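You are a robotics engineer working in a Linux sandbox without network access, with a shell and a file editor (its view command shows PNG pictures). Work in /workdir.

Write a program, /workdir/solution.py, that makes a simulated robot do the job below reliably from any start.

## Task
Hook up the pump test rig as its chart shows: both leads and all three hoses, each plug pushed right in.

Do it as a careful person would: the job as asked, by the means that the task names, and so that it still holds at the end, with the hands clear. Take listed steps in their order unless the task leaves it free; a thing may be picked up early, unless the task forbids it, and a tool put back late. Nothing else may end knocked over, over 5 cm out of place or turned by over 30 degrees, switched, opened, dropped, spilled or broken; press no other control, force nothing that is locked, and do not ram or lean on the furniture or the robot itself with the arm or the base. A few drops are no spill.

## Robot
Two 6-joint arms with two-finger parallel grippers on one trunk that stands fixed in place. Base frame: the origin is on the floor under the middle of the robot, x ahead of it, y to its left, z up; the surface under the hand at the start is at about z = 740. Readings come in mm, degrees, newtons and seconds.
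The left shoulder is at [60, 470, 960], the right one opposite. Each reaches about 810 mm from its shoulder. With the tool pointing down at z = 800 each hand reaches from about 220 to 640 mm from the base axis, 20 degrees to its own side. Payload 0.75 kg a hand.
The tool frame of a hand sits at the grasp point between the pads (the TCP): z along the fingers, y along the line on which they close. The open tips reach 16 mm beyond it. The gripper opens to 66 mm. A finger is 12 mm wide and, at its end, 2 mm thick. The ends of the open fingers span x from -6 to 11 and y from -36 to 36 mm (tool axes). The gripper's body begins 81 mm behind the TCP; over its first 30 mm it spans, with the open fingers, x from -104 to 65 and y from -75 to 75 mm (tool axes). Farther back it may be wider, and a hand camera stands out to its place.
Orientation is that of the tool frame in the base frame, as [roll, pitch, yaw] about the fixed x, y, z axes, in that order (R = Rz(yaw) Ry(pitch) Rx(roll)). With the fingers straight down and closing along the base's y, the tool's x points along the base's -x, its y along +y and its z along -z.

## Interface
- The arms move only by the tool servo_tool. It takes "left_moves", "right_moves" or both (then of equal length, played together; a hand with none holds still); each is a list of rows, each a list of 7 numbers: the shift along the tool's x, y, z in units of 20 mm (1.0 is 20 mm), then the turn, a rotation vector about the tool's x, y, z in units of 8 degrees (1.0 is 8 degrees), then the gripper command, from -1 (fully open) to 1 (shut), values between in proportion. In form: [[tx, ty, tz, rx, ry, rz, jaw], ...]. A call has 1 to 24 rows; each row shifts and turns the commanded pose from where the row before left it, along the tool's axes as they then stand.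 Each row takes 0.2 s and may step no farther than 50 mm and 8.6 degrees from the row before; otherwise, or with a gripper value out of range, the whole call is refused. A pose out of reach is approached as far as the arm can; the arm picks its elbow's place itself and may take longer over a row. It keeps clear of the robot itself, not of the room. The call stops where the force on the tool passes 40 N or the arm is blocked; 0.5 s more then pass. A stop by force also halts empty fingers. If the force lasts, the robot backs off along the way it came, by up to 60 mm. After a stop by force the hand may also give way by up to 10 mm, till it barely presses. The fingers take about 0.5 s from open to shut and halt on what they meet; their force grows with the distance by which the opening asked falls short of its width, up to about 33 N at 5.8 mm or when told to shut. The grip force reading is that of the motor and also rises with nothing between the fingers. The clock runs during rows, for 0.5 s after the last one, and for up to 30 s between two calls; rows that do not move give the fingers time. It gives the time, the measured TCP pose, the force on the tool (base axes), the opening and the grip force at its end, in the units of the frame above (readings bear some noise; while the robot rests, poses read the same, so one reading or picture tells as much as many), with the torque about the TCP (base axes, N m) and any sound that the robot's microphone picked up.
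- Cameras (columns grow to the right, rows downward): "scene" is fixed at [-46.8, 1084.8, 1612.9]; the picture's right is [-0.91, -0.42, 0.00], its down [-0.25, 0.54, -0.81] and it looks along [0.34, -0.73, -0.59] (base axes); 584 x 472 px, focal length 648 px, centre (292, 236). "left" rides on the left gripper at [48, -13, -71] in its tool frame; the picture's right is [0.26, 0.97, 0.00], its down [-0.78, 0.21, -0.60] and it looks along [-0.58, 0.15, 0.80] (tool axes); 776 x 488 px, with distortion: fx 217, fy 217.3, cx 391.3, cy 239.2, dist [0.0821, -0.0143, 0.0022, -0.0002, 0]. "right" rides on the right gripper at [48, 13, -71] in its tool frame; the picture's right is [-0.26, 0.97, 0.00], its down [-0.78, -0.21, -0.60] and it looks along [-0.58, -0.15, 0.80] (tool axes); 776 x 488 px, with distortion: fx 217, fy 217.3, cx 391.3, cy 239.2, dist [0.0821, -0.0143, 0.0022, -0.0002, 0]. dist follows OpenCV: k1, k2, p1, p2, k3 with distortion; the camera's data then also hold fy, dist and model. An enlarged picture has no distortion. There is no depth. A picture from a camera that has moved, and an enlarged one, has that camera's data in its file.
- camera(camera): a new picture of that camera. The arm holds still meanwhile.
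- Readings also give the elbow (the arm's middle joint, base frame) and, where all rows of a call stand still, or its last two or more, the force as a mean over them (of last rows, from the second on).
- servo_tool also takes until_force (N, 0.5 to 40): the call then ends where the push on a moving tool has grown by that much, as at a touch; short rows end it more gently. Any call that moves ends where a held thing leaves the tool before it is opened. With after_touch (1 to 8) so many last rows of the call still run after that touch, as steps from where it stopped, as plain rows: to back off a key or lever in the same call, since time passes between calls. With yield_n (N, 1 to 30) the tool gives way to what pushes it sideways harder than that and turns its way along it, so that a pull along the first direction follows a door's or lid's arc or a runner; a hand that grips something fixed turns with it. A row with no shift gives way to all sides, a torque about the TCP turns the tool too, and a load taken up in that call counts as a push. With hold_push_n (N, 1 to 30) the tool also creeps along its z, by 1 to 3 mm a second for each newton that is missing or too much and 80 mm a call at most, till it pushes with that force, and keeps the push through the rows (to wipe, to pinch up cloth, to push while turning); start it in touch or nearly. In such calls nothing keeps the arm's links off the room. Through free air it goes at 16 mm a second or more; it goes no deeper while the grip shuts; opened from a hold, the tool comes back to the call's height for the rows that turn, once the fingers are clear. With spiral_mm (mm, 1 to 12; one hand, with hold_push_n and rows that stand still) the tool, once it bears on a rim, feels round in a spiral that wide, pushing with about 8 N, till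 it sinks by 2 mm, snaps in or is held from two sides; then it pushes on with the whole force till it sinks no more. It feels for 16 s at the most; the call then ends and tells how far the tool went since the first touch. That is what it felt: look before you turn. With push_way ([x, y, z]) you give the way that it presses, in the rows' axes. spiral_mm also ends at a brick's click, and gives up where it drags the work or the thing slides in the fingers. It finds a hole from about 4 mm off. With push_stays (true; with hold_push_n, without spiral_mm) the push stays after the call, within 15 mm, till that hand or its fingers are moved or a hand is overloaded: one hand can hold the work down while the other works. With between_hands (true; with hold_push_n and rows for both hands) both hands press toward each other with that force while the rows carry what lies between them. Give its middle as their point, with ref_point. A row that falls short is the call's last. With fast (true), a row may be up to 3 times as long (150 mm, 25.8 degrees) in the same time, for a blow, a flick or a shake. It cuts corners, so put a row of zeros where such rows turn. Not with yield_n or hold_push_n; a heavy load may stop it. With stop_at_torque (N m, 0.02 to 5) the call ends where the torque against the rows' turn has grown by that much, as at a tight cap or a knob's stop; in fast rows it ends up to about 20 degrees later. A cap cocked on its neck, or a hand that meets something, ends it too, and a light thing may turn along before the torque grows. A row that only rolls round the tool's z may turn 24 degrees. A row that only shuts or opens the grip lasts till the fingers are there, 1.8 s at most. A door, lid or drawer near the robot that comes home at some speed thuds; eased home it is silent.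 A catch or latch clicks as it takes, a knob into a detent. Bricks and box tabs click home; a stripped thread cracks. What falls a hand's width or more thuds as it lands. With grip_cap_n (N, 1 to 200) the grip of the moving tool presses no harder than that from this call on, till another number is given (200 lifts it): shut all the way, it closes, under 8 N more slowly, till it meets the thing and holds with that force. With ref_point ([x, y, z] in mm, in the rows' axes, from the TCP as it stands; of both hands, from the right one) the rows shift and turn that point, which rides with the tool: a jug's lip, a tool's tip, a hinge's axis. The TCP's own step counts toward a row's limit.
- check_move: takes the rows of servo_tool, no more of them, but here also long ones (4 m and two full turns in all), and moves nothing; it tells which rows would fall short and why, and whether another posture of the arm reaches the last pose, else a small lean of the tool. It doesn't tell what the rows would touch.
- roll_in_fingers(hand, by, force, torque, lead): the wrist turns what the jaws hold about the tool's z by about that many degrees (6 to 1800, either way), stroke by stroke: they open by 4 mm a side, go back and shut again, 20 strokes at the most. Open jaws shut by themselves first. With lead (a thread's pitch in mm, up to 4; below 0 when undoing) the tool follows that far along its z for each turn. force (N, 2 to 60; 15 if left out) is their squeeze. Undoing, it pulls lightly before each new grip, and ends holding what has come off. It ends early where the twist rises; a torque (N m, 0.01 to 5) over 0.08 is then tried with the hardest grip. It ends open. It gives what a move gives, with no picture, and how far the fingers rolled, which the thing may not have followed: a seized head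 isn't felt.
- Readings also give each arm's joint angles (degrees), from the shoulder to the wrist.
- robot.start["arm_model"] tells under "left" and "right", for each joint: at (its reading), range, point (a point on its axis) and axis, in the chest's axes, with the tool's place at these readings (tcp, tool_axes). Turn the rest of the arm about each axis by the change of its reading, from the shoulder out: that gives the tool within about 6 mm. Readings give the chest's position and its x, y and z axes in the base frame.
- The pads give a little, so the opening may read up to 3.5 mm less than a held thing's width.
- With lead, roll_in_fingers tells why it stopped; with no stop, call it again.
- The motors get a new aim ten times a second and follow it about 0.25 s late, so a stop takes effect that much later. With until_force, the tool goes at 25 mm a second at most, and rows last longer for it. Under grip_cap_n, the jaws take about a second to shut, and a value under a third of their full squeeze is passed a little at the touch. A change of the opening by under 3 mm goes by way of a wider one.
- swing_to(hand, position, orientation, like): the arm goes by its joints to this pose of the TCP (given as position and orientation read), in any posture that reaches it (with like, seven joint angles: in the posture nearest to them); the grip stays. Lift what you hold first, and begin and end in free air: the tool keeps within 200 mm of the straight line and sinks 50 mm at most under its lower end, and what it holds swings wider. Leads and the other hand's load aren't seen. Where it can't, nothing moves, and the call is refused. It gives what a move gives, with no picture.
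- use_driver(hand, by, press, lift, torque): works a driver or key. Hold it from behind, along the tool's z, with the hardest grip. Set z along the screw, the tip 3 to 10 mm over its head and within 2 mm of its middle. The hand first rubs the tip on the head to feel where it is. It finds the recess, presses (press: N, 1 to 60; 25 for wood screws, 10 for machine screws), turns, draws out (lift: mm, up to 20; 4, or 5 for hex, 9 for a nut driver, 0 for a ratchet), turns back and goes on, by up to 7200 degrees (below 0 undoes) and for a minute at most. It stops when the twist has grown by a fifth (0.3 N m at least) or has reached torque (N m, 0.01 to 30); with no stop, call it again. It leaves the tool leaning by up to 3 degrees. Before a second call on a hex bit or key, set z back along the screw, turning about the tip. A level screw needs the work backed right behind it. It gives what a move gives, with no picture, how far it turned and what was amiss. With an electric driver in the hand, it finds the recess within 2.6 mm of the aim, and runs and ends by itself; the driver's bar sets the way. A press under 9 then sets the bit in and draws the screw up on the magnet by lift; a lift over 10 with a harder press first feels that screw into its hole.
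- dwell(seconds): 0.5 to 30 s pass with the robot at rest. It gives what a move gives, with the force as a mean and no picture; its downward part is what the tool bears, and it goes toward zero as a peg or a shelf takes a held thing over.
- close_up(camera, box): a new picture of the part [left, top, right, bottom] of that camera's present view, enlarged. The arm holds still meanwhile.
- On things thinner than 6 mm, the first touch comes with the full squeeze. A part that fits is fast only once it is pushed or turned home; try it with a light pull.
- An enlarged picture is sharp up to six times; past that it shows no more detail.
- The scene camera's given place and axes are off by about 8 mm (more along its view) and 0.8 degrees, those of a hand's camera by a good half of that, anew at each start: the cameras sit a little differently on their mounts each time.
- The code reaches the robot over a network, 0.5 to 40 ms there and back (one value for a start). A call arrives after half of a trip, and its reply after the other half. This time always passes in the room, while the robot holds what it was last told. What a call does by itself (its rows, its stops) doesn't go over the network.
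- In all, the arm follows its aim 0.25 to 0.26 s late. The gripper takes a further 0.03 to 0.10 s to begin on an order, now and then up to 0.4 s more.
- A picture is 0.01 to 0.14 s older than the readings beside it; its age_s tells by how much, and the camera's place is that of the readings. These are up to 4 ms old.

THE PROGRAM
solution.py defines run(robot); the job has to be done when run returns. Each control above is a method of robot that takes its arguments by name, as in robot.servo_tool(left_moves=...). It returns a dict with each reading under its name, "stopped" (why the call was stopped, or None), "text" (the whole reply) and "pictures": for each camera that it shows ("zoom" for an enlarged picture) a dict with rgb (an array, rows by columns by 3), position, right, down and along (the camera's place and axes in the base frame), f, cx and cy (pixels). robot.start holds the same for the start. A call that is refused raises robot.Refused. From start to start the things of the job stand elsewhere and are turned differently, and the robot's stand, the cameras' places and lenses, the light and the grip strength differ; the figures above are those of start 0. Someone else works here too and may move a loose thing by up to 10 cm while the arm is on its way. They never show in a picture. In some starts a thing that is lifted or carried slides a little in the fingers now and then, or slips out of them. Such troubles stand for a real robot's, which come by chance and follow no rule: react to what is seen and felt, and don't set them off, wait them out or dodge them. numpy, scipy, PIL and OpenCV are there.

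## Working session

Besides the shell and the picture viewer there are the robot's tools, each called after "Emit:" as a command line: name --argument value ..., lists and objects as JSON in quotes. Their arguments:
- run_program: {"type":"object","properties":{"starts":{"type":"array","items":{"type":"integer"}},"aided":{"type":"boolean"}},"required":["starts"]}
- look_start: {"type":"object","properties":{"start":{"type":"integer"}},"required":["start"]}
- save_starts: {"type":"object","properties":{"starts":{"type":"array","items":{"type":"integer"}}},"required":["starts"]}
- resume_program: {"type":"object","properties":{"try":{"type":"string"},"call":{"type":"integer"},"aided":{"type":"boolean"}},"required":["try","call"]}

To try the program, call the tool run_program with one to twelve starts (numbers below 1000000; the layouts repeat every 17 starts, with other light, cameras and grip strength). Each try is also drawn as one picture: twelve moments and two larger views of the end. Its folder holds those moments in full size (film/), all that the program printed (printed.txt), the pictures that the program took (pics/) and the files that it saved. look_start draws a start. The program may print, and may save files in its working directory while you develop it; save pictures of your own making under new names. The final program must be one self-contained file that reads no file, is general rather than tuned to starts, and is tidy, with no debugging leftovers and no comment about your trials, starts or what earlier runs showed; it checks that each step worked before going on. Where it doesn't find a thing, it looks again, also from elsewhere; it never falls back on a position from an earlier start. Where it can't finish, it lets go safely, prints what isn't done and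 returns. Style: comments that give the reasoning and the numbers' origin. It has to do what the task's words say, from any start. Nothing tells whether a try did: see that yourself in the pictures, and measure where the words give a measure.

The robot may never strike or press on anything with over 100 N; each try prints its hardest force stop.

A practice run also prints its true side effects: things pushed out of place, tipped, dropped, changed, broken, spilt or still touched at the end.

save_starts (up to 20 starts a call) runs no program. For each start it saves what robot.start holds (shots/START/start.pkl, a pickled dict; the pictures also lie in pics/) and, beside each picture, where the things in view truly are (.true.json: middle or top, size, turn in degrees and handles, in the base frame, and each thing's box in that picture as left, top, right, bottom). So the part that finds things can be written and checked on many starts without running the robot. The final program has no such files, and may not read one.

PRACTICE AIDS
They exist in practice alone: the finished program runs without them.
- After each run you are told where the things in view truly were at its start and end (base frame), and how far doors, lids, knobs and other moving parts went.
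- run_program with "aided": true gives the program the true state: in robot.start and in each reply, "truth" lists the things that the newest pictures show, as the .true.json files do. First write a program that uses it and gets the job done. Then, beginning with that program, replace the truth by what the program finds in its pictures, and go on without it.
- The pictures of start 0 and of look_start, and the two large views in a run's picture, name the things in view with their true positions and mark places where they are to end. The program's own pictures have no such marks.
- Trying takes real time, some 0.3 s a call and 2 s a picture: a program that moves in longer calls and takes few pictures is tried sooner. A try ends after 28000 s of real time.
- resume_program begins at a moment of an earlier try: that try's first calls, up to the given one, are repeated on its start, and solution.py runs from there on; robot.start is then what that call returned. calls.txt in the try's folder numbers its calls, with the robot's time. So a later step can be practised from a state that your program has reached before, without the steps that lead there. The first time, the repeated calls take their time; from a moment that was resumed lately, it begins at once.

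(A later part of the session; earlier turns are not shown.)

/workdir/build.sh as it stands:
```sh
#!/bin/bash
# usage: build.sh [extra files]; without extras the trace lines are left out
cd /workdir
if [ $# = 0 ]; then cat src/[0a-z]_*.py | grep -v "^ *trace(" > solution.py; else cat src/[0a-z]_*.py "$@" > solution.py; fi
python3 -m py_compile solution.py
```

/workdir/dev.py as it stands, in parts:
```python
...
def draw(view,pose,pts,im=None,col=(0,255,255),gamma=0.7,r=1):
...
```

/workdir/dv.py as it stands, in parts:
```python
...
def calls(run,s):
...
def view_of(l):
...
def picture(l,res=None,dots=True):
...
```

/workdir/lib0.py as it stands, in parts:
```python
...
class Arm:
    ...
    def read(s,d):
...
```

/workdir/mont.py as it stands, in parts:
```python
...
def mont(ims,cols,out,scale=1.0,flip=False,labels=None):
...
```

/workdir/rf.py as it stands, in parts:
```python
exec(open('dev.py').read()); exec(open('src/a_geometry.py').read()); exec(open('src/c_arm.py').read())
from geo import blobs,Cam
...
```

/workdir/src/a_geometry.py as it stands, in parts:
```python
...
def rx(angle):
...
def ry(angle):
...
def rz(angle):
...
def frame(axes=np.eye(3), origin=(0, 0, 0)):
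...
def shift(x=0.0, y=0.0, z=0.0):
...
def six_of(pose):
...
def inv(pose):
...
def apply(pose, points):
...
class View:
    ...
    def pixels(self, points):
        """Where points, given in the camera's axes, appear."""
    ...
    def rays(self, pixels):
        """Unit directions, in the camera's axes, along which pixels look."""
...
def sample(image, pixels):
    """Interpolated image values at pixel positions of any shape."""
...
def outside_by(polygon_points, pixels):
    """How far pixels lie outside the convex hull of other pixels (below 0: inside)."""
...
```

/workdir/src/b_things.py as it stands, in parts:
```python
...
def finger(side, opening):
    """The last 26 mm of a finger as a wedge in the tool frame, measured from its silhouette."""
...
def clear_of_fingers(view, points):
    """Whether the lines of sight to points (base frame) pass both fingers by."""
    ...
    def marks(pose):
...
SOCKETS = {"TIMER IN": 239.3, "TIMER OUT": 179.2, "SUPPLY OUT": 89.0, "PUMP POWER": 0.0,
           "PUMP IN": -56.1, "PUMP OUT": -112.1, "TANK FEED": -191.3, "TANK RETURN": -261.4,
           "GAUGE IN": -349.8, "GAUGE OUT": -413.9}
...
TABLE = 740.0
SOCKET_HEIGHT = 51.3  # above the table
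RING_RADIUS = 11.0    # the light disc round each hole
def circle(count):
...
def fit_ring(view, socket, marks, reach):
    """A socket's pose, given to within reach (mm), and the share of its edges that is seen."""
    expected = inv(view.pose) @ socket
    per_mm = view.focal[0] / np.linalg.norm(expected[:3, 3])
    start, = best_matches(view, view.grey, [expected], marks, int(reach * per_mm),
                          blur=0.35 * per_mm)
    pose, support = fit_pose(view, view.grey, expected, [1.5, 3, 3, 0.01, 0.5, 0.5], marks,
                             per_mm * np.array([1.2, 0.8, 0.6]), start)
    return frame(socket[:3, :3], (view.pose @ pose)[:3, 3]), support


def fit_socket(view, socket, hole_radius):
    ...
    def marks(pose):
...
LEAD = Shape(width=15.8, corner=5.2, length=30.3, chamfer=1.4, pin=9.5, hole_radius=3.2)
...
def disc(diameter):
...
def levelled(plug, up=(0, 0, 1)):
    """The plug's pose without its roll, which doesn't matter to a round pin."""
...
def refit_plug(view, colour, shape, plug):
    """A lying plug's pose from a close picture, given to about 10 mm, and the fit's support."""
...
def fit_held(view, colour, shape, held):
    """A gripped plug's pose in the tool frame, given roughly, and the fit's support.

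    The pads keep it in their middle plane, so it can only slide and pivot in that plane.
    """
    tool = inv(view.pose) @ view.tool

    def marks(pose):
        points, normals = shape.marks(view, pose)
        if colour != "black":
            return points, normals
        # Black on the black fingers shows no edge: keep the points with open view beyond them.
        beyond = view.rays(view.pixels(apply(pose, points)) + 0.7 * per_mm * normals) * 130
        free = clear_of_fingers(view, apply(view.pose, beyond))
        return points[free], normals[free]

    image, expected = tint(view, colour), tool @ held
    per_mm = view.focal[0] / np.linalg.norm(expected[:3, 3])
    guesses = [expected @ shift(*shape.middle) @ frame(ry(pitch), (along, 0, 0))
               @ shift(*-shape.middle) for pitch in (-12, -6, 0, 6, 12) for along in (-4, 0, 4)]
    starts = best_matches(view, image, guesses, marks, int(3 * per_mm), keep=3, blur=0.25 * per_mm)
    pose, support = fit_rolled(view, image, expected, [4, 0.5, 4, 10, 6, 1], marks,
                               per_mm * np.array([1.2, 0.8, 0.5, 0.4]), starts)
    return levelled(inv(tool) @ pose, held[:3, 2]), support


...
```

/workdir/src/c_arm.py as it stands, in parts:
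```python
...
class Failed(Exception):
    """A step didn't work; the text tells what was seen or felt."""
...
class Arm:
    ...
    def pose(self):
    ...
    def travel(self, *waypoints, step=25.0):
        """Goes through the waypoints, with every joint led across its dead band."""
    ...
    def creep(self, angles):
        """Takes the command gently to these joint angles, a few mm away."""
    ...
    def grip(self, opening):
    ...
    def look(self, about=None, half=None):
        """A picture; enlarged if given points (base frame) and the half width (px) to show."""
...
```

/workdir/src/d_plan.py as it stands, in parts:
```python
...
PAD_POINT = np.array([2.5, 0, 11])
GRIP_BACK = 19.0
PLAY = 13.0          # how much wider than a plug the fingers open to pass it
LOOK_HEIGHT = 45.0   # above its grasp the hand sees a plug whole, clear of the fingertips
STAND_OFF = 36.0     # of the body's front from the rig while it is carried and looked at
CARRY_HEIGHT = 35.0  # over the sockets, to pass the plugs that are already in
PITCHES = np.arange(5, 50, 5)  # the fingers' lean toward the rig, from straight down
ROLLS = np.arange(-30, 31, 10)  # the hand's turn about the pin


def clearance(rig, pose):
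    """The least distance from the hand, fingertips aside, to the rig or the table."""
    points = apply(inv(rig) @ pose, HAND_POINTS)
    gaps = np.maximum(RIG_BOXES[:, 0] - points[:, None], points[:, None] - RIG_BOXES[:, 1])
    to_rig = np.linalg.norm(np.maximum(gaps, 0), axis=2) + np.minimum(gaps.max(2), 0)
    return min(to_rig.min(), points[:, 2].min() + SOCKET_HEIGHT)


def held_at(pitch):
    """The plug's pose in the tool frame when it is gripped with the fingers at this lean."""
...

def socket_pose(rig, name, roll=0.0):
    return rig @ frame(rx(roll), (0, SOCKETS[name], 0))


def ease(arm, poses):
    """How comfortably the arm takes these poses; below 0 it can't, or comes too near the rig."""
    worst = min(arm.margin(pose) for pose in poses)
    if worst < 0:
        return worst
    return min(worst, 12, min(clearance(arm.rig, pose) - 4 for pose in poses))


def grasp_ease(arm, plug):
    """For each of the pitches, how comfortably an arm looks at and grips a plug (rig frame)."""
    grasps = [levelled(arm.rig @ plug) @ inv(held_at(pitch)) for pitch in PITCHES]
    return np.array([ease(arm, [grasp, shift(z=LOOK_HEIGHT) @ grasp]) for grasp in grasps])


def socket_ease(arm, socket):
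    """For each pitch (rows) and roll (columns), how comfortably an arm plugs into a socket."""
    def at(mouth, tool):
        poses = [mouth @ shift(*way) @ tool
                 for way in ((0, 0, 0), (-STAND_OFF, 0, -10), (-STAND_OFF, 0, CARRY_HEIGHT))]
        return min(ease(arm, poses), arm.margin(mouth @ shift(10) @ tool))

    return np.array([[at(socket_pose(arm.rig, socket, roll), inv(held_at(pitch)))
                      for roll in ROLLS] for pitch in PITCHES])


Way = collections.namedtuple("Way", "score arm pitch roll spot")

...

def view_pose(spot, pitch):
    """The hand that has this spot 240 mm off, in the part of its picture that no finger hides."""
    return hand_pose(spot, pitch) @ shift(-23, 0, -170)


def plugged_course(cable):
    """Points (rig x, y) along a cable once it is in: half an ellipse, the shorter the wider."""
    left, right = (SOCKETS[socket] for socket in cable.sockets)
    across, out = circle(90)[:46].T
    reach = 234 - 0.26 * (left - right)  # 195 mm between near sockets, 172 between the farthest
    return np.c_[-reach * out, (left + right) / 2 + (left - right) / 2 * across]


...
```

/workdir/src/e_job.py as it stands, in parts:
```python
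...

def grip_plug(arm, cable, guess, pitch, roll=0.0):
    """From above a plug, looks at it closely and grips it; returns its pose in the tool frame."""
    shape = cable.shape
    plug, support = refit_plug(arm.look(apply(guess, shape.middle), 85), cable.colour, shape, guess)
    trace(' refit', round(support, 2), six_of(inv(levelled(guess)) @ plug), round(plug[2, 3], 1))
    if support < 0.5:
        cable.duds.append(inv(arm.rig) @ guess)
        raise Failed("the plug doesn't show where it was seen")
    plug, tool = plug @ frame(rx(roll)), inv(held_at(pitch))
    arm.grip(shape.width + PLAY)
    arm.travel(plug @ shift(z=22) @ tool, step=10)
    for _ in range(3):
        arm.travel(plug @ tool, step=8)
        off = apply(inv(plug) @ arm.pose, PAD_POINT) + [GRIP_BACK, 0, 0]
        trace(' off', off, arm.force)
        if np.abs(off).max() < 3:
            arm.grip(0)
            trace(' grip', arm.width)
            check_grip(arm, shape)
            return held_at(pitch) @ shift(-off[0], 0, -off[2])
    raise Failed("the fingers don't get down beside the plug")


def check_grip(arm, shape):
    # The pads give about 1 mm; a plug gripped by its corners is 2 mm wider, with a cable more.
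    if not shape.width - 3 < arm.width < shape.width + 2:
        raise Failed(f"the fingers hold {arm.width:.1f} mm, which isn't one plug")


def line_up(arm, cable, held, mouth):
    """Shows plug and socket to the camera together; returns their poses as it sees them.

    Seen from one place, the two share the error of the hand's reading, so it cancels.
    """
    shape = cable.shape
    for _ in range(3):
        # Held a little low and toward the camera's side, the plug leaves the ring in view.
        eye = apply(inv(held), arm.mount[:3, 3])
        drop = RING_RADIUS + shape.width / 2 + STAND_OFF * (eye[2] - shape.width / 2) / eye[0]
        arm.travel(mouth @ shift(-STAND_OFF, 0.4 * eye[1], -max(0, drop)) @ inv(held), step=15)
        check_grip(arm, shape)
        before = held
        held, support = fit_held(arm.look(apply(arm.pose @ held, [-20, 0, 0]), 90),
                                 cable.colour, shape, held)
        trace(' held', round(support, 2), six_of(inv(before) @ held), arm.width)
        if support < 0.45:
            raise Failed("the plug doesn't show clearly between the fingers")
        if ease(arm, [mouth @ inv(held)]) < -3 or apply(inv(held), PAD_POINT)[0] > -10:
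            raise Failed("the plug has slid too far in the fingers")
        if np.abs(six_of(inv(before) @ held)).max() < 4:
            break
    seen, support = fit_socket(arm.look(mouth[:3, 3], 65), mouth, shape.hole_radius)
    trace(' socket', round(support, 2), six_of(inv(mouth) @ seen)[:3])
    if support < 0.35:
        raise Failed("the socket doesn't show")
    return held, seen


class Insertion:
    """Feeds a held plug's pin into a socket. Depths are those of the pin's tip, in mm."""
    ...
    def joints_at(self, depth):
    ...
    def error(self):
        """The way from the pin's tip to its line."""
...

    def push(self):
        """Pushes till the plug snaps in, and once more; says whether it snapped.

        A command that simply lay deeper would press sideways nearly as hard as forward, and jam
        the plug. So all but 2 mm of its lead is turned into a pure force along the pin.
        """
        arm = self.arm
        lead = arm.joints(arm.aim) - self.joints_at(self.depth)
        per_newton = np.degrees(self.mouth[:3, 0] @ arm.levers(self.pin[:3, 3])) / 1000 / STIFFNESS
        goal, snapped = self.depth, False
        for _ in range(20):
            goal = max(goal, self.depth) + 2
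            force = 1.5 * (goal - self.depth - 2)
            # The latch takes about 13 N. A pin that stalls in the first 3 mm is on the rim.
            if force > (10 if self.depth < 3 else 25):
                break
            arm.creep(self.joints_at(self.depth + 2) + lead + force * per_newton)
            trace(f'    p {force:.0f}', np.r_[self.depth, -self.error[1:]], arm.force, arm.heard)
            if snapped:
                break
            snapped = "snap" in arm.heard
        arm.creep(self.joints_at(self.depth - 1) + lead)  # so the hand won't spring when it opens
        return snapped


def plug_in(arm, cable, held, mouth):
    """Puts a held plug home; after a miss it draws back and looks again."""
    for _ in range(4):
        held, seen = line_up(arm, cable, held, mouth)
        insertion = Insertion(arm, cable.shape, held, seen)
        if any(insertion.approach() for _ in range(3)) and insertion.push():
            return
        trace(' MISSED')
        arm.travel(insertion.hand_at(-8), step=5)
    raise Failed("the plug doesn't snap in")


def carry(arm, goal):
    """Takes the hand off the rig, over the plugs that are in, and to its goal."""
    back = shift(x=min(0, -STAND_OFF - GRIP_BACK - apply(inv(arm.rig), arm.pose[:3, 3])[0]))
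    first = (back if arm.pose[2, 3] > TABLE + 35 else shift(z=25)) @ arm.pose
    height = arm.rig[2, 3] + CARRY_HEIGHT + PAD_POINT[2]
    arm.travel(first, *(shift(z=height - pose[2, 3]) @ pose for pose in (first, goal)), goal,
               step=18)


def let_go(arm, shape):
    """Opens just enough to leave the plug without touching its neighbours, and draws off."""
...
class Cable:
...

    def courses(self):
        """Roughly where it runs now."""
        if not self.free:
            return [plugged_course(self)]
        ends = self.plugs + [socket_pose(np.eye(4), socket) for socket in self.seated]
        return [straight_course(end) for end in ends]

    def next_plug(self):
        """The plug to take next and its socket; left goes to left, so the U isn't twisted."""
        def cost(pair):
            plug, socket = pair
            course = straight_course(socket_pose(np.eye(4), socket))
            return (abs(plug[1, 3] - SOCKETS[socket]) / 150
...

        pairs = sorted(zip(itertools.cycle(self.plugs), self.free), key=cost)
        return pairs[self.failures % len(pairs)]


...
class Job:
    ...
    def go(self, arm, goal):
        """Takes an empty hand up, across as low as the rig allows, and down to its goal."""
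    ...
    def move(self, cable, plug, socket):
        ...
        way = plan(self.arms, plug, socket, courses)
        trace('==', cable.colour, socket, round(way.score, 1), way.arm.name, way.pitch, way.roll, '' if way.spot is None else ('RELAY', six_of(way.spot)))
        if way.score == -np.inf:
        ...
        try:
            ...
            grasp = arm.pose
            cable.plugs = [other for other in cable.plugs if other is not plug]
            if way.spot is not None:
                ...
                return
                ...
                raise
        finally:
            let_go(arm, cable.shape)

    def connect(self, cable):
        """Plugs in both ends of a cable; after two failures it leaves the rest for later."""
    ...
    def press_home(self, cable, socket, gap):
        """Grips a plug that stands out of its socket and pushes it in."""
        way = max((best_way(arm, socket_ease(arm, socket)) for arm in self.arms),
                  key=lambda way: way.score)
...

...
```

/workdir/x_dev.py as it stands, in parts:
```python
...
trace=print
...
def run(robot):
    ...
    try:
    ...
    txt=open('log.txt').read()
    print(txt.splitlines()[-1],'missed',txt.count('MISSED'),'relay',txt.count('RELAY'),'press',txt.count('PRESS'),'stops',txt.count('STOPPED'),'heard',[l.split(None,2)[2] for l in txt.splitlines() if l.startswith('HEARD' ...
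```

```bash
cd /workdir && cat > ed.py <<'EOF'
def sub(p,a,b):
    s=open(p).read(); assert s.count(a)==1,(p,a,s.count(a)); open(p,'w').write(s.replace(a,b))
def between(p,a,b,new):
    s=open(p).read(); assert s.count(a)==1,(p,a,s.count(a)); i=s.index(a); j=len(s) if b is None else s.index(b,i); open(p,'w').write(s[:i]+new+s[j:])
A,B,C,D,E=['src/'+n+'.py' for n in ('a_geometry','b_things','c_arm','d_plan','e_job')]
EOF
python3 - <<'EOF'
from ed import *
sub(D,"LOOK_HEIGHT = 45.0   # above its grasp the hand sees a plug whole, clear of the fingertips","LOOK_HEIGHT = 58.0   # above its grasp the hand sees a plug whole and clears plugged cables")
between(D,"PITCHES = np.arange","\n\n\ndef clearance",'''PITCHES = np.arange(5, 50, 5)    # the fingers' lean toward the rig, from straight down
ROLLS = np.arange(-30, 31, 10)   # the hand's turn about the pin at the socket
TWISTS = np.arange(-20, 21, 10)  # how far the closing fingers turn the lying plug''')
between(D,"def socket_pose(","def ease(",'''def twisted(plug, twist):
    """A lying plug, turned about the point where it is gripped."""
    return plug @ shift(-GRIP_BACK) @ frame(rz(twist)) @ shift(GRIP_BACK)


def socket_pose(rig, name, roll=0.0):
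    return rig @ frame(rx(roll), (0, SOCKETS[name], 0))


''')
between(D,"def grasp_ease(","def socket_ease(",'''def grasp_ease(arm, plug):
    """For each twist (rows) and pitch, how comfortably an arm sees and grips a plug (rig frame)."""
    def at(grasp):
        return ease(arm, [grasp, shift(z=LOOK_HEIGHT) @ grasp])

    lying = levelled(arm.rig @ plug)
    return np.array([[at(twisted(lying, twist) @ inv(held_at(pitch))) for pitch in PITCHES]
                     for twist in TWISTS])


''')
between(D,'Way = collections','def view_pose(','''Way = collections.namedtuple("Way", "score arm twist pitch roll spot")


def best_way(arm, at_plug, at_goal, spot=None):
    """The grip to choose, given the eases at both ends; its score is -inf if none will do.

    A lean of 30 degrees suits both the view and the push. More lean, and a roll about the
    pin toward the shoulder, reach farther; less keeps the wrist bent straight ahead of it.
    """
    twist, pitch, roll = np.meshgrid(TWISTS, PITCHES, ROLLS, indexing="ij")
    eases = np.minimum(at_plug[..., None], at_goal)
    costs = 0.25 * abs(twist) + 0.15 * (abs(pitch - 30) + abs(roll))
    scores = np.where(eases >= 0, eases - costs, -np.inf)
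    best = np.unravel_index(scores.argmax(), scores.shape)
    return Way(scores[best], arm, twist[best], pitch[best], roll[best], spot)


def plan(arms, plug, socket, courses):
    """The best way to take a plug (rig frame) to a socket.

    Where no grip suits both, the way leads to a spot on the table, clear of the cables'
    courses, at which the plug can be gripped anew.
    """
    def direct(eases):
        return max((best_way(arm, eases[arm], at_socket[arm]) for arm in arms),
                   key=lambda way: way.score)

    at_socket = {arm: socket_ease(arm, socket) for arm in arms}
    at_plug = {arm: grasp_ease(arm, plug) for arm in arms}
    ways = [direct(at_plug)]
    if ways[0].score == -np.inf:
        for x, aside in itertools.product((-80, -120), range(-150, 151, 30)):
            y = np.clip(SOCKETS[socket] + aside, -400, 230)  # the table's clear part
            spot = shift(x, y, 8 - SOCKET_HEIGHT)
            at_spot = {arm: grasp_ease(arm, spot) for arm in arms}
            cost = abs(aside) / 30 + 6 * sum(crowding(course, spot) for course in courses)
            for arm in arms:
                way = best_way(arm, at_plug[arm], at_spot[arm][TWISTS == 0].T, spot)
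                ways.append(way._replace(score=min(way.score, direct(at_spot).score) - cost))
    return max(ways, key=lambda way: way.score)


''')
between(D,'def plugged_course(',None,'''def leg(cable, socket):
    """Points (rig x, y) along the half of a cable that hangs from this socket once it is in."""
    here = SOCKETS[socket]
    half = np.mean([SOCKETS[end] for end in cable.sockets]) - here
    across, out = circle(120)[:30].T
    # Seen from above, the U between sockets 150 mm apart is half an ellipse 195 mm long; between
    # those 240 mm apart it is 172 mm long and more pointed.
    return np.c_[(0.52 * abs(half) - 234) * out,
                 here + half * (1 - across ** (0.4 + abs(half) / 125))]


def straight_course(plug):
    """Points (rig x, y) along a lying plug and the straight half of the U behind it."""
    return apply(plug, np.outer(np.arange(0, -180, -10), [1, 0, 0]))[:, :2]


def crowding(course, plug):
    """From 1 where a cable runs over a lying plug to 0 where the open fingers pass it easily."""
    body = apply(plug, np.outer([0, -12, -24, -36], [1, 0, 0]))[:, None, :2]
    return np.clip((32 - np.linalg.norm(course - body, axis=2).min()) / 32, 0, 1)


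def side_door(plug, legs):
    """How far to its left the fingers come down and go up, to get at a plug under hanging legs."""
    return min(range(-45, 46, 5), key=lambda aside: abs(aside) / 250 + sum(
        crowding(course, plug @ shift(y=aside)) for course in legs))


def best_order(cables):
    """The order in which the plugs are least covered by other cables.

    From 130 mm off the rig a plugged cable hangs too low to be pushed aside, so it counts more.
    """
    def cost(early, late):
        return (sum(crowding(leg(early, socket), plug) * np.interp(plug[0, 3], [-130, -90], [4, 1])
                    for socket in early.sockets for plug in late.plugs)
                + sum(crowding(straight_course(other), plug)
                      for other in late.plugs for plug in early.plugs))

    costs = {pair: cost(*pair) for pair in itertools.permutations(cables, 2)}
    return min(itertools.permutations(cables),
               key=lambda order: sum(costs[pair] for pair in itertools.combinations(order, 2)))
''')
between(E,'def grip_plug(','def check_grip(','''def grip_plug(way, cable, guess, door=0.0, roll=0.0):
    """From above a plug, looks at it closely and grips it; returns its pose in the tool frame.

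    With a door, the fingers come down that far to its left and cross just over it, so that they
    push a cable that hangs above it aside instead of catching it between them.
    """
    arm, shape = way.arm, cable.shape
    plug, support = refit_plug(arm.look(apply(guess, shape.middle), 85), cable.colour, shape, guess)
    trace(' refit', round(support, 2), six_of(inv(levelled(guess)) @ plug), round(plug[2, 3], 1))
    if support < 0.5:
        cable.duds.append(inv(arm.rig) @ guess)
        raise Failed("the plug doesn't show where it was seen")
    plug, tool = twisted(plug, way.twist) @ frame(rx(roll)), inv(held_at(way.pitch))
    arm.grip(shape.width + PLAY + 0.3 * abs(way.twist))
    arm.travel(*(plug @ shift(0, y, z) @ tool
                 for y, z in ((door, LOOK_HEIGHT), (door, 20), (0, 20))), step=10)
    for _ in range(3):
        arm.travel(plug @ tool, step=8)
        off = apply(inv(plug) @ arm.pose, PAD_POINT) + [GRIP_BACK, 0, 0]
        trace(' off', off, arm.force)
        if np.abs(off).max() < 3:
            arm.grip(0)
            trace(' grip', arm.width)
            check_grip(arm, shape)
            return held_at(way.pitch) @ shift(-off[0], 0, -off[2])
    raise Failed("the fingers don't get down beside the plug")


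''')
sub(E,"def line_up(arm, cable, held, mouth):","def line_up(arm, cable, held, mouth, margin):")
sub(E,'''        # Held a little low and toward the camera's side, the plug leaves the ring in view.
        eye = apply(inv(held), arm.mount[:3, 3])
        drop = RING_RADIUS + shape.width / 2 + STAND_OFF * (eye[2] - shape.width / 2) / eye[0]
''','''        # Held low and toward the camera's side, the plug leaves the ring and a margin in view.
        eye, top = apply(inv(held), arm.mount[:3, 3]), shape.width / 2
        drop = margin + RING_RADIUS + top + STAND_OFF * (eye[2] - top) / eye[0]
''')
between(E,"    def push(self):","        A command that simply",'''    def push(self, most=25.0):
        """Pushes, with up to so many newtons, till the plug has snapped in and goes no farther.

''')
between(E,"        goal, snapped = self.depth, False","        arm.creep(self.joints_at(self.depth - 1)",'''        goal, snapped = self.depth, False
        for _ in range(20):
            before = self.depth
            goal = max(goal, before) + 2
            force = 1.5 * (goal - before - 2)
            # The latch takes about 13 N. A pin that stalls in the first 3 mm is on the rim.
            if force > (10 if before < 3 else most):
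                break
            arm.creep(self.joints_at(before + 2) + lead + force * per_newton)
            trace(f'    p {force:.0f}', np.r_[self.depth, -self.error[1:]], arm.force, arm.heard)
            if snapped and self.depth < before + 0.6:
                break
            snapped |= "snap" in arm.heard
''')
between(E,'''    """Puts a held plug home;''',"        insertion = Insertion(",'''    """Puts a held plug home; after a miss it draws back and looks again from another place."""
    for margin in (4, 10, 0, 7):
        held, seen = line_up(arm, cable, held, mouth, margin)
''')
between(E,"    def courses(self):","        pairs = sorted(",'''    def legs(self):
        return [leg(self, socket) for socket in self.sockets if socket in self.seated]

    def courses(self):
        """Roughly where it runs now."""
        return self.legs() + [straight_course(plug) for plug in self.plugs]

    def next_plug(self):
        """The plug to take next and its socket; left goes to left, so the U isn't twisted."""
        def cost(pair):
            plug, socket = pair
            return abs(plug[1, 3] - SOCKETS[socket]) / 150 + sum(
                crowding(leg(self, socket), other) for other in self.plugs if other is not plug)

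''')
between(E,"        trace('==', cable.colour","            cable.plugs = [other for",'''        door = side_door(twisted(plug, way.twist),
                         [course for other in self.cables for course in other.legs()])
        trace('==', cable.colour, socket, round(way.score, 1), way.arm.name, way.twist, way.pitch, way.roll, f'DOOR {door}' if door else '', '' if way.spot is None else ('RELAY', six_of(way.spot)))
        if way.score == -np.inf:
            raise Failed("no arm reaches the plug")
        arm, tool = way.arm, inv(held_at(way.pitch))
        self.go(arm, shift(z=LOOK_HEIGHT) @ twisted(levelled(arm.rig @ plug), way.twist) @ tool)
        try:
            held = grip_plug(way, cable, arm.rig @ plug, door)
            grasp = arm.pose @ shift(y=door)
            arm.travel(shift(z=16) @ arm.pose, shift(z=20) @ grasp, step=12)
''')
between(E,"        way = max((best_way(arm, socket_ease","        finally:\n            let_go(arm, cable.shape)\n\n    def inspect",'''        anyhow = np.full((len(TWISTS), len(PITCHES)), np.inf)
        way = max((best_way(arm, anyhow, socket_ease(arm, socket)) for arm in self.arms),
                  key=lambda way: way.score)
        trace('== PRESS', cable.colour, socket, round(way.score, 1), way.arm.name, way.pitch, way.roll)
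        arm, plug = way.arm, socket_pose(way.arm.rig, socket, way.roll) @ shift(-gap)
        self.go(arm, plug @ shift(z=LOOK_HEIGHT) @ inv(held_at(way.pitch)))
        try:
            held = grip_plug(way, cable, plug, roll=way.roll)
            # Within its latch a plug slides easily; from farther out it has to snap in anew.
            Insertion(arm, cable.shape, held, arm.pose @ held @ shift(gap)).push(
                13 if gap < 2.2 else 25)
''')
sub(E,'''    back = shift(x=min(0, -STAND_OFF - GRIP_BACK - apply(inv(arm.rig), arm.pose[:3, 3])[0]))
    first = (back if arm.pose[2, 3] > TABLE + 35 else shift(z=25)) @ arm.pose
''','''    back = min(0, -STAND_OFF - GRIP_BACK - apply(inv(arm.rig), arm.pose[:3, 3])[0])
    first = shift(back) @ arm.pose
''')
EOF
sed -n '/^def carry/,/^def let_go/p' src/e_job.py; python3 - <<'EOF'
from ed import *
sub(B,'''    per_mm = view.focal[0] / np.linalg.norm(expected[:3, 3])
    guesses = [expected @ shift(*shape.middle) @ frame(ry(pitch), (along, 0, 0))''','''    per_mm = view.focal[0] / np.linalg.norm(expected[:3, 3])
    if colour == "black":
        # The rig's lettering and the rims of its rings are dark too, but thin or not as dark.
        top = [[x, y, shape.width / 2] for x in (-15, -12, -9, -6) for y in (-3, 0, 3)]
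        level = np.median(sample(image, view.pixels(apply(expected, top))[None]))
        image = np.maximum(cv2.morphologyEx(image, cv2.MORPH_OPEN, disc(int(1.2 * per_mm) * 2 + 1)),
                           level - 20)
    guesses = [expected @ shift(*shape.middle) @ frame(ry(pitch), (along, 0, 0))''')
EOF
cat > t10.py <<'EOF'
exec(open('dv.py').read())
np.set_printoptions(precision=1); ims=[]; lab=[]
for d in sorted(glob.glob('runs/01[56]_start*')):
    r,s=int(d[5:8]),int(d.split('start')[1]); C=calls(r,s)
    for n,l in C.items():
        if l['fn']=='fit_held' and l['args'][0]=='black':
            res=fit_held(view_of(l),*l['args']); g=l['args'][-1]
            print(r,s,n,'old %.2f'%l['res'][1],six_of(inv(g)@l['res'][0]),'new %.2f'%res[1],six_of(inv(g)@res[0]),'tip moved',(res[0]-l['res'][0])[:3]@[9.5,0,0,1])
            ims.append(picture(l,res)[100:470,200:580]); lab.append(f'{s}/{n}')
mont(ims,7,'tmp/m.png',.68,flip=True,labels=lab)
EOF
OMP_NUM_THREADS=1 python3 t10.py
```

```text
def carry(arm, goal):
    """Takes the hand off the rig, over the plugs that are in, and to its goal."""
    back = min(0, -STAND_OFF - GRIP_BACK - apply(inv(arm.rig), arm.pose[:3, 3])[0])
    first = shift(back) @ arm.pose
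    height = arm.rig[2, 3] + CARRY_HEIGHT + PAD_POINT[2]
    arm.travel(first, *(shift(z=height - pose[2, 3]) @ pose for pose in (first, goal)), goal,
               step=18)


def let_go(arm, shape):
15 1 31 old 1.00 [-0.1 -0.1  1.1 -0.  -2.6 -0.2] new 0.71 [ 0.1 -0.   0.6 -0.  -1.7 -0.2] tip moved [0.1 0.  0.7]
15 1 35 old 1.00 [-0.1  0.1  3.3  0.   0.2 -0.2] new 0.18 [ 1.9 -0.   1.6  0.  -2.3  0.5] tip moved [-1.4 -0.   1.9]
15 12 24 old 1.00 [ 1.5 -0.  -1.4 -0.   1.2  0. ] new 1.00 [ 1.3 -0.  -1.3  0.   1.2 -0. ] tip moved [ 0.1  0.  -0.2]
15 12 28 old 1.00 [-0.5 -0.  -0.1  0.  -0.3  0. ] new 1.00 [ 0.5  0.  -0.6 -0.  -0.1 -0.1] tip moved [-0.4  0.   1.1]
15 7 31 old 1.00 [-0.4 -0.1  0.6  0.   0.8 -0.4] new 0.46 [ 0.9  0.1 -0.4  0.   0.1 -0.4] tip moved [-1.   0.1  1.2]
15 7 35 old 0.96 [-0.7 -0.   0.3  0.   1.  -0.3] new 0.73 [-0.3  0.1  0.1  0.   0.5 -0.1] tip moved [-0.4  0.2  0.3]
16 0 34 old 1.00 [-0.1  0.   0.6  0.   0.2 -0.1] new 0.63 [ 0.   0.1  0.4  0.   0.2 -0.2] tip moved [0.  0.1 0.2]
16 0 38 old 1.00 [ 1.4  0.1  0.6  0.   0.9 -0.5] new 0.60 [ 2.   0.5  0.4 -0.  -1.2 -1.2] tip moved [-0.6  0.3  0.3]
16 12 23 old 1.00 [ 0.4  0.2  1.  -0.  -2.3 -0.2] new 0.92 [ 0.5  0.1  0.3 -0.  -0.6 -0.2] tip moved [ 0.6 -0.1  0.7]
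16 12 27 old 1.00 [-1.5  0.2  0.   0.   2.4 -0.5] new 1.00 [-1.5 -0.3  0.3 -0.   3.1  0.2] tip moved [-0.  -0.3 -0.2]
16 2 53 old 1.00 [-0.2  0.2  2.9 -0.  -2.5 -0.4] new 1.00 [-0.3  0.1  2.5 -0.  -1.3 -0.4] tip moved [ 0.4 -0.   0.5]
16 2 55 old 1.00 [ 0.2 -0.   0.6 -0.  -2.6 -0.1] new 1.00 [ 0.2  0.   0.6 -0.  -2.4 -0. ] tip moved [0.1 0.  0. ]
16 2 57 old 1.00 [-0.2 -0.   0.8 -0.  -1.5 -0.1] new 1.00 [-0.3 -0.   0.4 -0.  -0.4 -0.1] tip moved [0.3 0.  0.5]
16 2 59 old 1.00 [-0.1 -0.1 -0.1 -0.   0.6  0.1] new 1.00 [-0.2 -0.   0.  -0.   0.3  0. ] tip moved [-0.1  0.  -0.2]
16 2 63 old 0.93 [-0.8  0.1  1.2 -0.  -1.9 -0.1] new 0.85 [-0.2 -0.   0.5  0.  -0.6  0. ] tip moved [-0.  -0.1  1.1]
16 2 113 old 1.00 [ 0.1  0.2 -0.1  0.   1.9 -0.4] new 0.82 [ 1.5  0.3 -2.2  0.   4.1 -0.8] tip moved [-0.4 -0.   2.8]
16 3 27 old 0.96 [-1.6 -0.   0.1 -0.   2.2  0. ] new 0.82 [-1.4 -0.   0.   0.   2.1 -0. ] tip moved [-0.1 -0.   0.2]
16 3 31 old 0.96 [-0.8  0.3  0.8 -0.   1.4  0.9] new 0.67 [-0.5  0.2  0.7 -0.   1.2  0.7] tip moved [-0.2 -0.1  0.2]
16 4 23 old 1.00 [-3.3  0.   1.3 -0.   4.5  0.2] new 0.61 [ 0.4  0.4  0.6  0.   0.2 -0.8] tip moved [-2.8  0.2  2.3]
16 4 24 old 1.00 [-1.1  0.  -0.1 -0.   1.6  0.5] new 0.91 [ 0.9  0.  -0.1 -0.  -1.2 -0.7] tip moved [-1.7 -0.1  1. ]
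16 4 28 old 1.00 [-0.4 -0.   0.6  0.   1.  -0.2] new 0.73 [-0.4  0.   0.4  0.   1.2 -0.1] tip moved [0.  0.  0.2]
```

View /workdir/tmp/m.png

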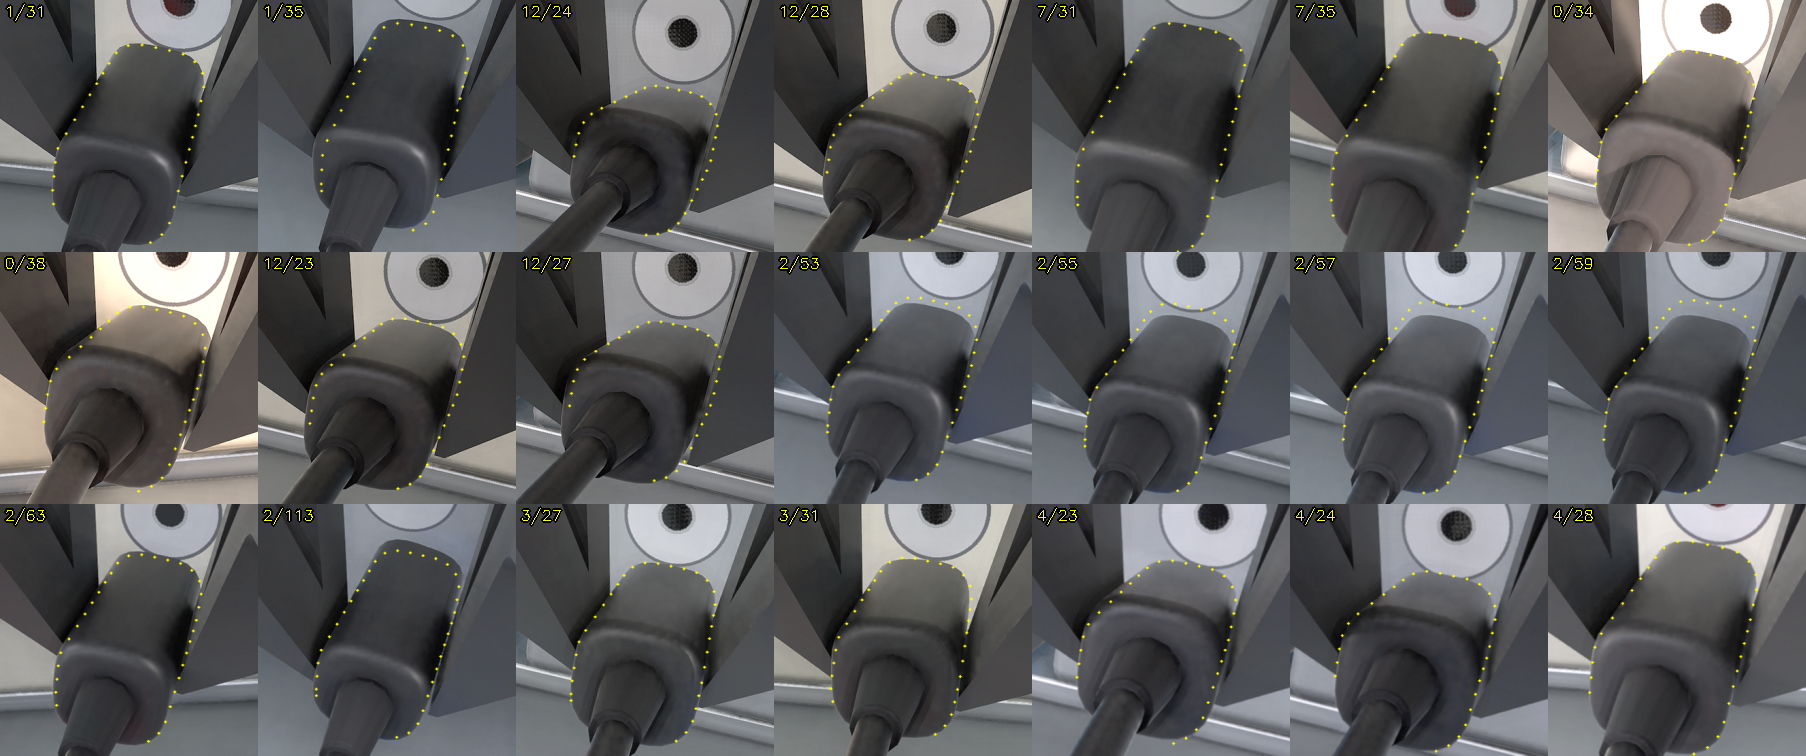

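```bash
cd /workdir && python3 - <<'EOF'
from ed import *
between(B,'''    if colour == "black":
        # The rig's lettering''','''    guesses = [expected @ shift(*shape.middle) @ frame(ry(pitch)''','')
EOF
cat > t11.py <<'EOF'
exec(open('dv.py').read())
np.set_printoptions(precision=1); ims=[]; lab=[]
for r,s,n in ((16,2,53),(16,2,59),(16,2,113),(15,1,35),(16,4,23),(15,12,24)):
    l=calls(r,s)[n]; v=view_of(l); P=inv(v.pose)@v.tool@l['res'][0]; per_mm=v.focal[0]/np.linalg.norm(P[:3,3])
    pts,nor=LEAD.marks(v,P); beyond=v.rays(v.pixels(apply(P,pts))+.7*per_mm*nor)*130; free=clear_of_fingers(v,apply(v.pose,beyond))
    im=draw(v,P,pts[free],r=2); im=draw(v,P,pts[~free],im,col=(0,0,255),r=1.5)
    for side in (1,-1): im=draw(v,inv(v.pose)@v.tool,finger(side,v.opening),im,col=(255,0,255),r=2.5)
    print(s,n,v.opening,apply(inv(v.tool),v.pose[:3,3]))
    ims.append(im[60:480,170:610]); lab.append(f'{s}/{n}')
mont(ims,3,'tmp/m.png',1,flip=True,labels=lab)
EOF
OMP_NUM_THREADS=1 python3 t11.py
```

```text
2 53 14.9 [ 47.8 -13.1 -75.6]
2 59 14.9 [ 47.8 -13.1 -75.6]
2 113 16.0 [ 47.8 -13.1 -75.6]
1 35 15.0 [ 47.5 -10.1 -70.3]
4 23 14.9 [ 44.1  -9.7 -62.6]
12 24 14.8 [ 47.9 -14.7 -67.1]
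```

View /workdir/tmp/m.png

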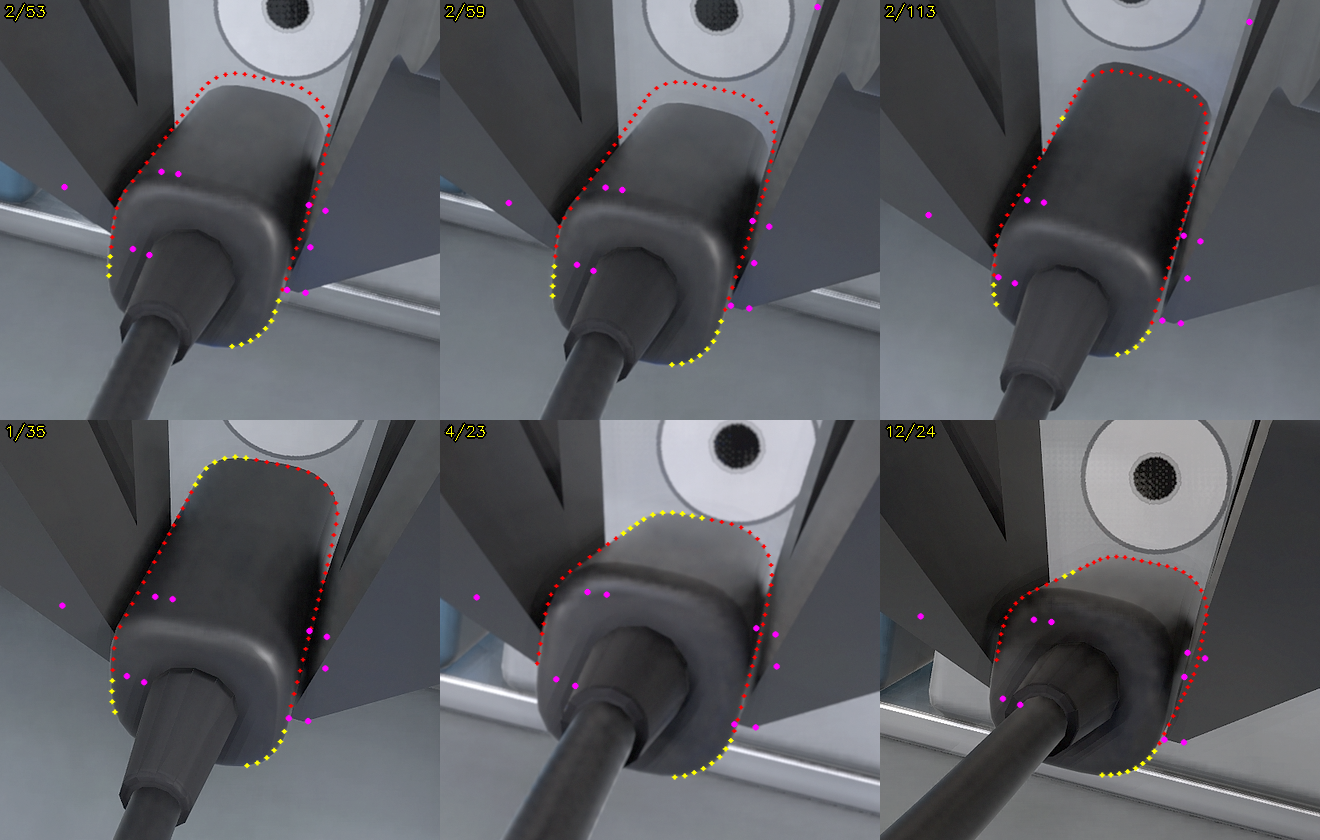

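```bash
cd /workdir && python3 - <<'EOF'
from ed import *
sub(B,'''        beyond = view.rays(view.pixels(apply(pose, points)) + 0.7 * per_mm * normals) * 130
        free = clear_of_fingers(view, apply(view.pose, beyond))
''','''        beyond = view.pixels(apply(pose, points)) + per_mm * normals
        free = np.minimum(*(outside_by(outline_, beyond) for outline_ in fingers)) > 0
''')
sub(B,'''    tool = inv(view.pose) @ view.tool

''','''    tool = inv(view.pose) @ view.tool
    fingers = [view.pixels(apply(tool, finger(side, view.opening))) for side in (1, -1)]

''')
sub(B,"outside_by(outline_, beyond) for outline_ in fingers","outside_by(corners, beyond) for corners in fingers")
EOF
OMP_NUM_THREADS=1 python3 t10.py
```

```text
15 1 31 old 1.00 [-0.1 -0.1  1.1 -0.  -2.6 -0.2] new 0.94 [-0.2  0.   1.   0.  -2.1  0.1] tip moved [0.2 0.1 0. ]
15 1 35 old 1.00 [-0.1  0.1  3.3  0.   0.2 -0.2] new 1.00 [-0.2  0.   3.5  0.   0.  -0.5] tip moved [ 0.  -0.1 -0.2]
15 12 24 old 1.00 [ 1.5 -0.  -1.4 -0.   1.2  0. ] new 1.00 [ 1.4 -0.1 -1.3  0.   1.1 -0.2] tip moved [ 0.1 -0.1 -0.2]
15 12 28 old 1.00 [-0.5 -0.  -0.1  0.  -0.3  0. ] new 0.81 [-1.5 -0.2 -0.  -0.   1.1  0.2] tip moved [ 0.9 -0.2 -0.5]
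15 7 31 old 1.00 [-0.4 -0.1  0.6  0.   0.8 -0.4] new 1.00 [-0.4 -0.1  0.6  0.   0.8 -0.4] tip moved [ 0.  0. -0.]
15 7 35 old 0.96 [-0.7 -0.   0.3  0.   1.  -0.3] new 0.97 [-0.9 -0.   0.3  0.   1.3 -0.2] tip moved [ 0.1  0.  -0. ]
16 0 34 old 1.00 [-0.1  0.   0.6  0.   0.2 -0.1] new 1.00 [-0.3 -0.   0.7  0.   0.4 -0.2] tip moved [ 0.2 -0.1 -0.2]
16 0 38 old 1.00 [ 1.4  0.1  0.6  0.   0.9 -0.5] new 1.00 [ 0.3 -0.3  1.1  0.   1.3 -1.4] tip moved [ 0.6 -0.6 -1. ]
16 12 23 old 1.00 [ 0.4  0.2  1.  -0.  -2.3 -0.2] new 0.98 [-1.9  0.   0.5 -0.   1.7  0.1] tip moved [ 2.5 -0.1 -0.6]
16 12 27 old 1.00 [-1.5  0.2  0.   0.   2.4 -0.5] new 0.97 [-1.5 -0.3  0.4  0.   1.7 -1.3] tip moved [-0.3 -0.6 -0.4]
16 2 53 old 1.00 [-0.2  0.2  2.9 -0.  -2.5 -0.4] new 1.00 [-0.3  0.4  1.2 -0.   1.3  0. ] tip moved [1.4 0.3 1.9]
16 2 55 old 1.00 [ 0.2 -0.   0.6 -0.  -2.6 -0.1] new 1.00 [ 0.1  0.1 -1.9 -0.   3.4  0.2] tip moved [2.  0.1 2.9]
16 2 57 old 1.00 [-0.2 -0.   0.8 -0.  -1.5 -0.1] new 1.00 [-0.2  0.2 -2.5 -0.   5.9  0.3] tip moved [2.3 0.3 3.9]
16 2 59 old 1.00 [-0.1 -0.1 -0.1 -0.   0.6  0.1] new 1.00 [-0.2  0.2 -3.3 -0.   7.5  0.5] tip moved [2.2 0.3 3.7]
16 2 63 old 0.93 [-0.8  0.1  1.2 -0.  -1.9 -0.1] new 0.92 [-0.8  0.1  1.5 -0.  -2.6 -0.1] tip moved [-0.2  0.  -0.4]
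16 2 113 old 1.00 [ 0.1  0.2 -0.1  0.   1.9 -0.4] new 1.00 [-0.4  0.1  1.4  0.   0.4 -0.2] tip moved [-0.1 -0.2 -1.8]
16 3 27 old 0.96 [-1.6 -0.   0.1 -0.   2.2  0. ] new 0.97 [-1.7 -0.   0.2 -0.   2.3  0. ] tip moved [ 0.1 -0.  -0.1]
16 3 31 old 0.96 [-0.8  0.3  0.8 -0.   1.4  0.9] new 0.97 [-0.7  0.3  0.8 -0.   1.1  0.7] tip moved [-0.1 -0.1 -0. ]
16 4 23 old 1.00 [-3.3  0.   1.3 -0.   4.5  0.2] new 0.88 [-2.3  0.2  1.2 -0.   3.3  0.1] tip moved [-0.8  0.1  0.5]
16 4 24 old 1.00 [-1.1  0.  -0.1 -0.   1.6  0.5] new 0.93 [ 0.3  0.2 -0.2  0.  -0.1  0.2] tip moved [-1.2  0.1  0.8]
16 4 28 old 1.00 [-0.4 -0.   0.6  0.   1.  -0.2] new 1.00 [-0.7  0.   0.5 -0.   1.5  0. ] tip moved [ 0.3  0.1 -0. ]
```

View /workdir/tmp/m.png

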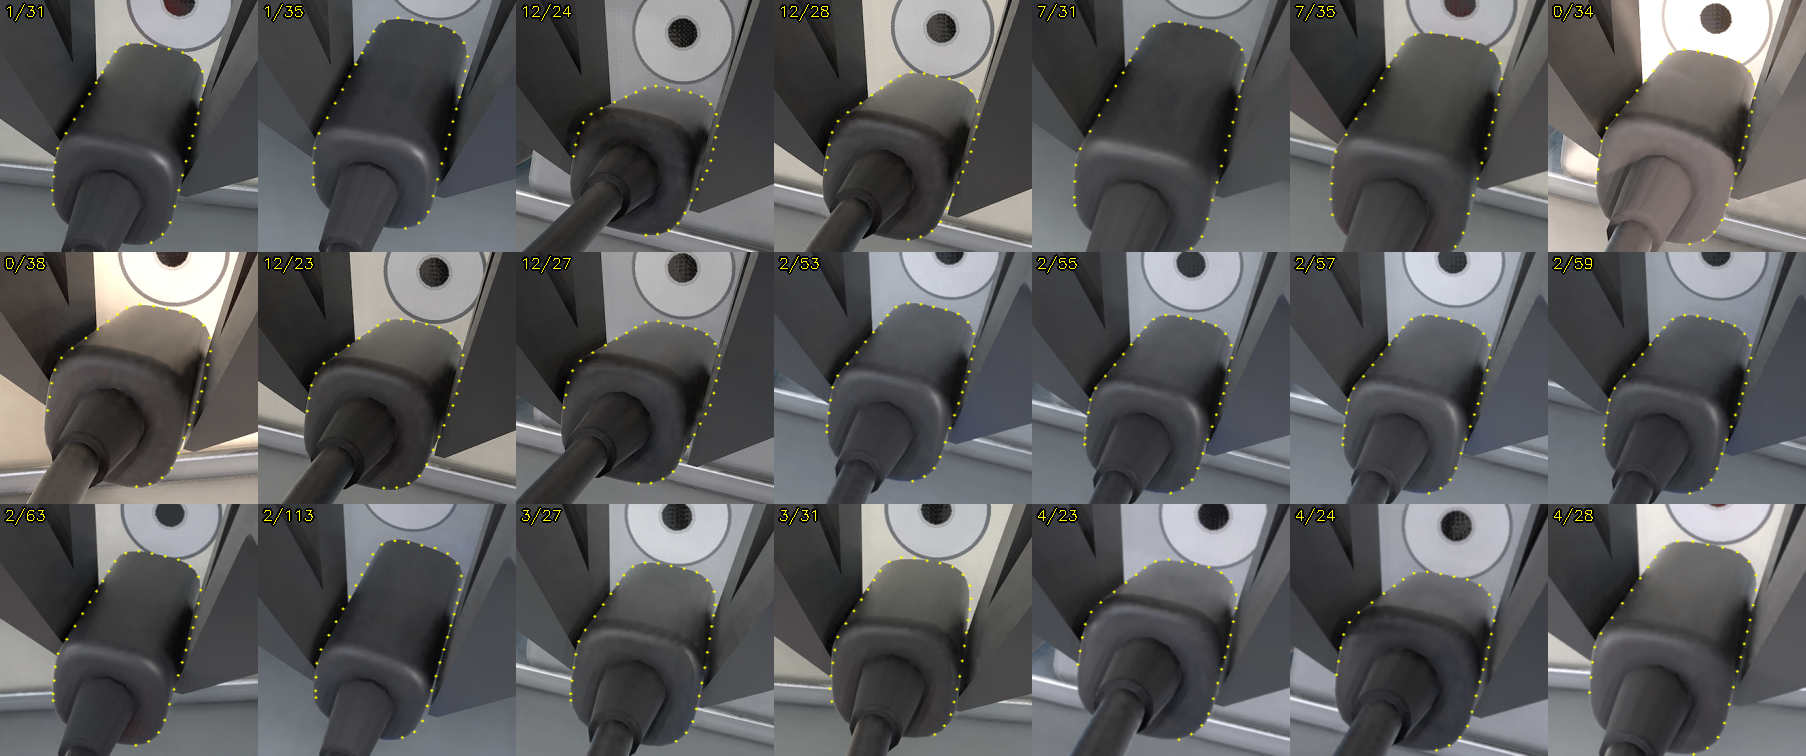

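```bash
cd /workdir && sed -i "s/'relay',txt.count('RELAY')/'relay',txt.count('RELAY'),'door',txt.count('DOOR')/" x_dev.py && ./build.sh x_dev.py && python3 -m pyflakes solution.py 2>&1 | head; sed -n '/    def move(self/,/    def connect/p' src/e_job.py
```

```text
python3.13: No module named pyflakes
    def move(self, cable, plug, socket):
        """Takes a plug (rig frame) to its socket, or else to where the other arm can."""
        courses = [course for other in self.cables if other is not cable
                   for course in other.courses()]
        way = plan(self.arms, plug, socket, courses)
        door = side_door(twisted(plug, way.twist),
                         [course for other in self.cables for course in other.legs()])
        trace('==', cable.colour, socket, round(way.score, 1), way.arm.name, way.twist, way.pitch, way.roll, f'DOOR {door}' if door else '', '' if way.spot is None else ('RELAY', six_of(way.spot)))
        if way.score == -np.inf:
            raise Failed("no arm reaches the plug")
        arm, tool = way.arm, inv(held_at(way.pitch))
        self.go(arm, shift(z=LOOK_HEIGHT) @ twisted(levelled(arm.rig @ plug), way.twist) @ tool)
        try:
            held = grip_plug(way, cable, arm.rig @ plug, door)
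            grasp = arm.pose @ shift(y=door)
            arm.travel(shift(z=16) @ arm.pose, shift(z=20) @ grasp, step=12)
            cable.plugs = [other for other in cable.plugs if other is not plug]
            if way.spot is not None:
                cable.plugs.append(way.spot)
                carry(arm, shift(z=3) @ arm.rig @ way.spot @ tool)
                return
            try:
                mouth = socket_pose(arm.rig, socket, way.roll)
                carry(arm, shift(z=CARRY_HEIGHT) @ mouth @ shift(-STAND_OFF) @ inv(held))
                plug_in(arm, cable, held, mouth)
                cable.seated.add(socket)
            except Failed:
                cable.plugs.append(plug)
                if arm.width > 3:  # still held, so it is laid back rather than dropped
                    carry(arm, shift(z=2) @ grasp)
                raise
        finally:
            let_go(arm, cable.shape)

    def connect(self, cable):
```

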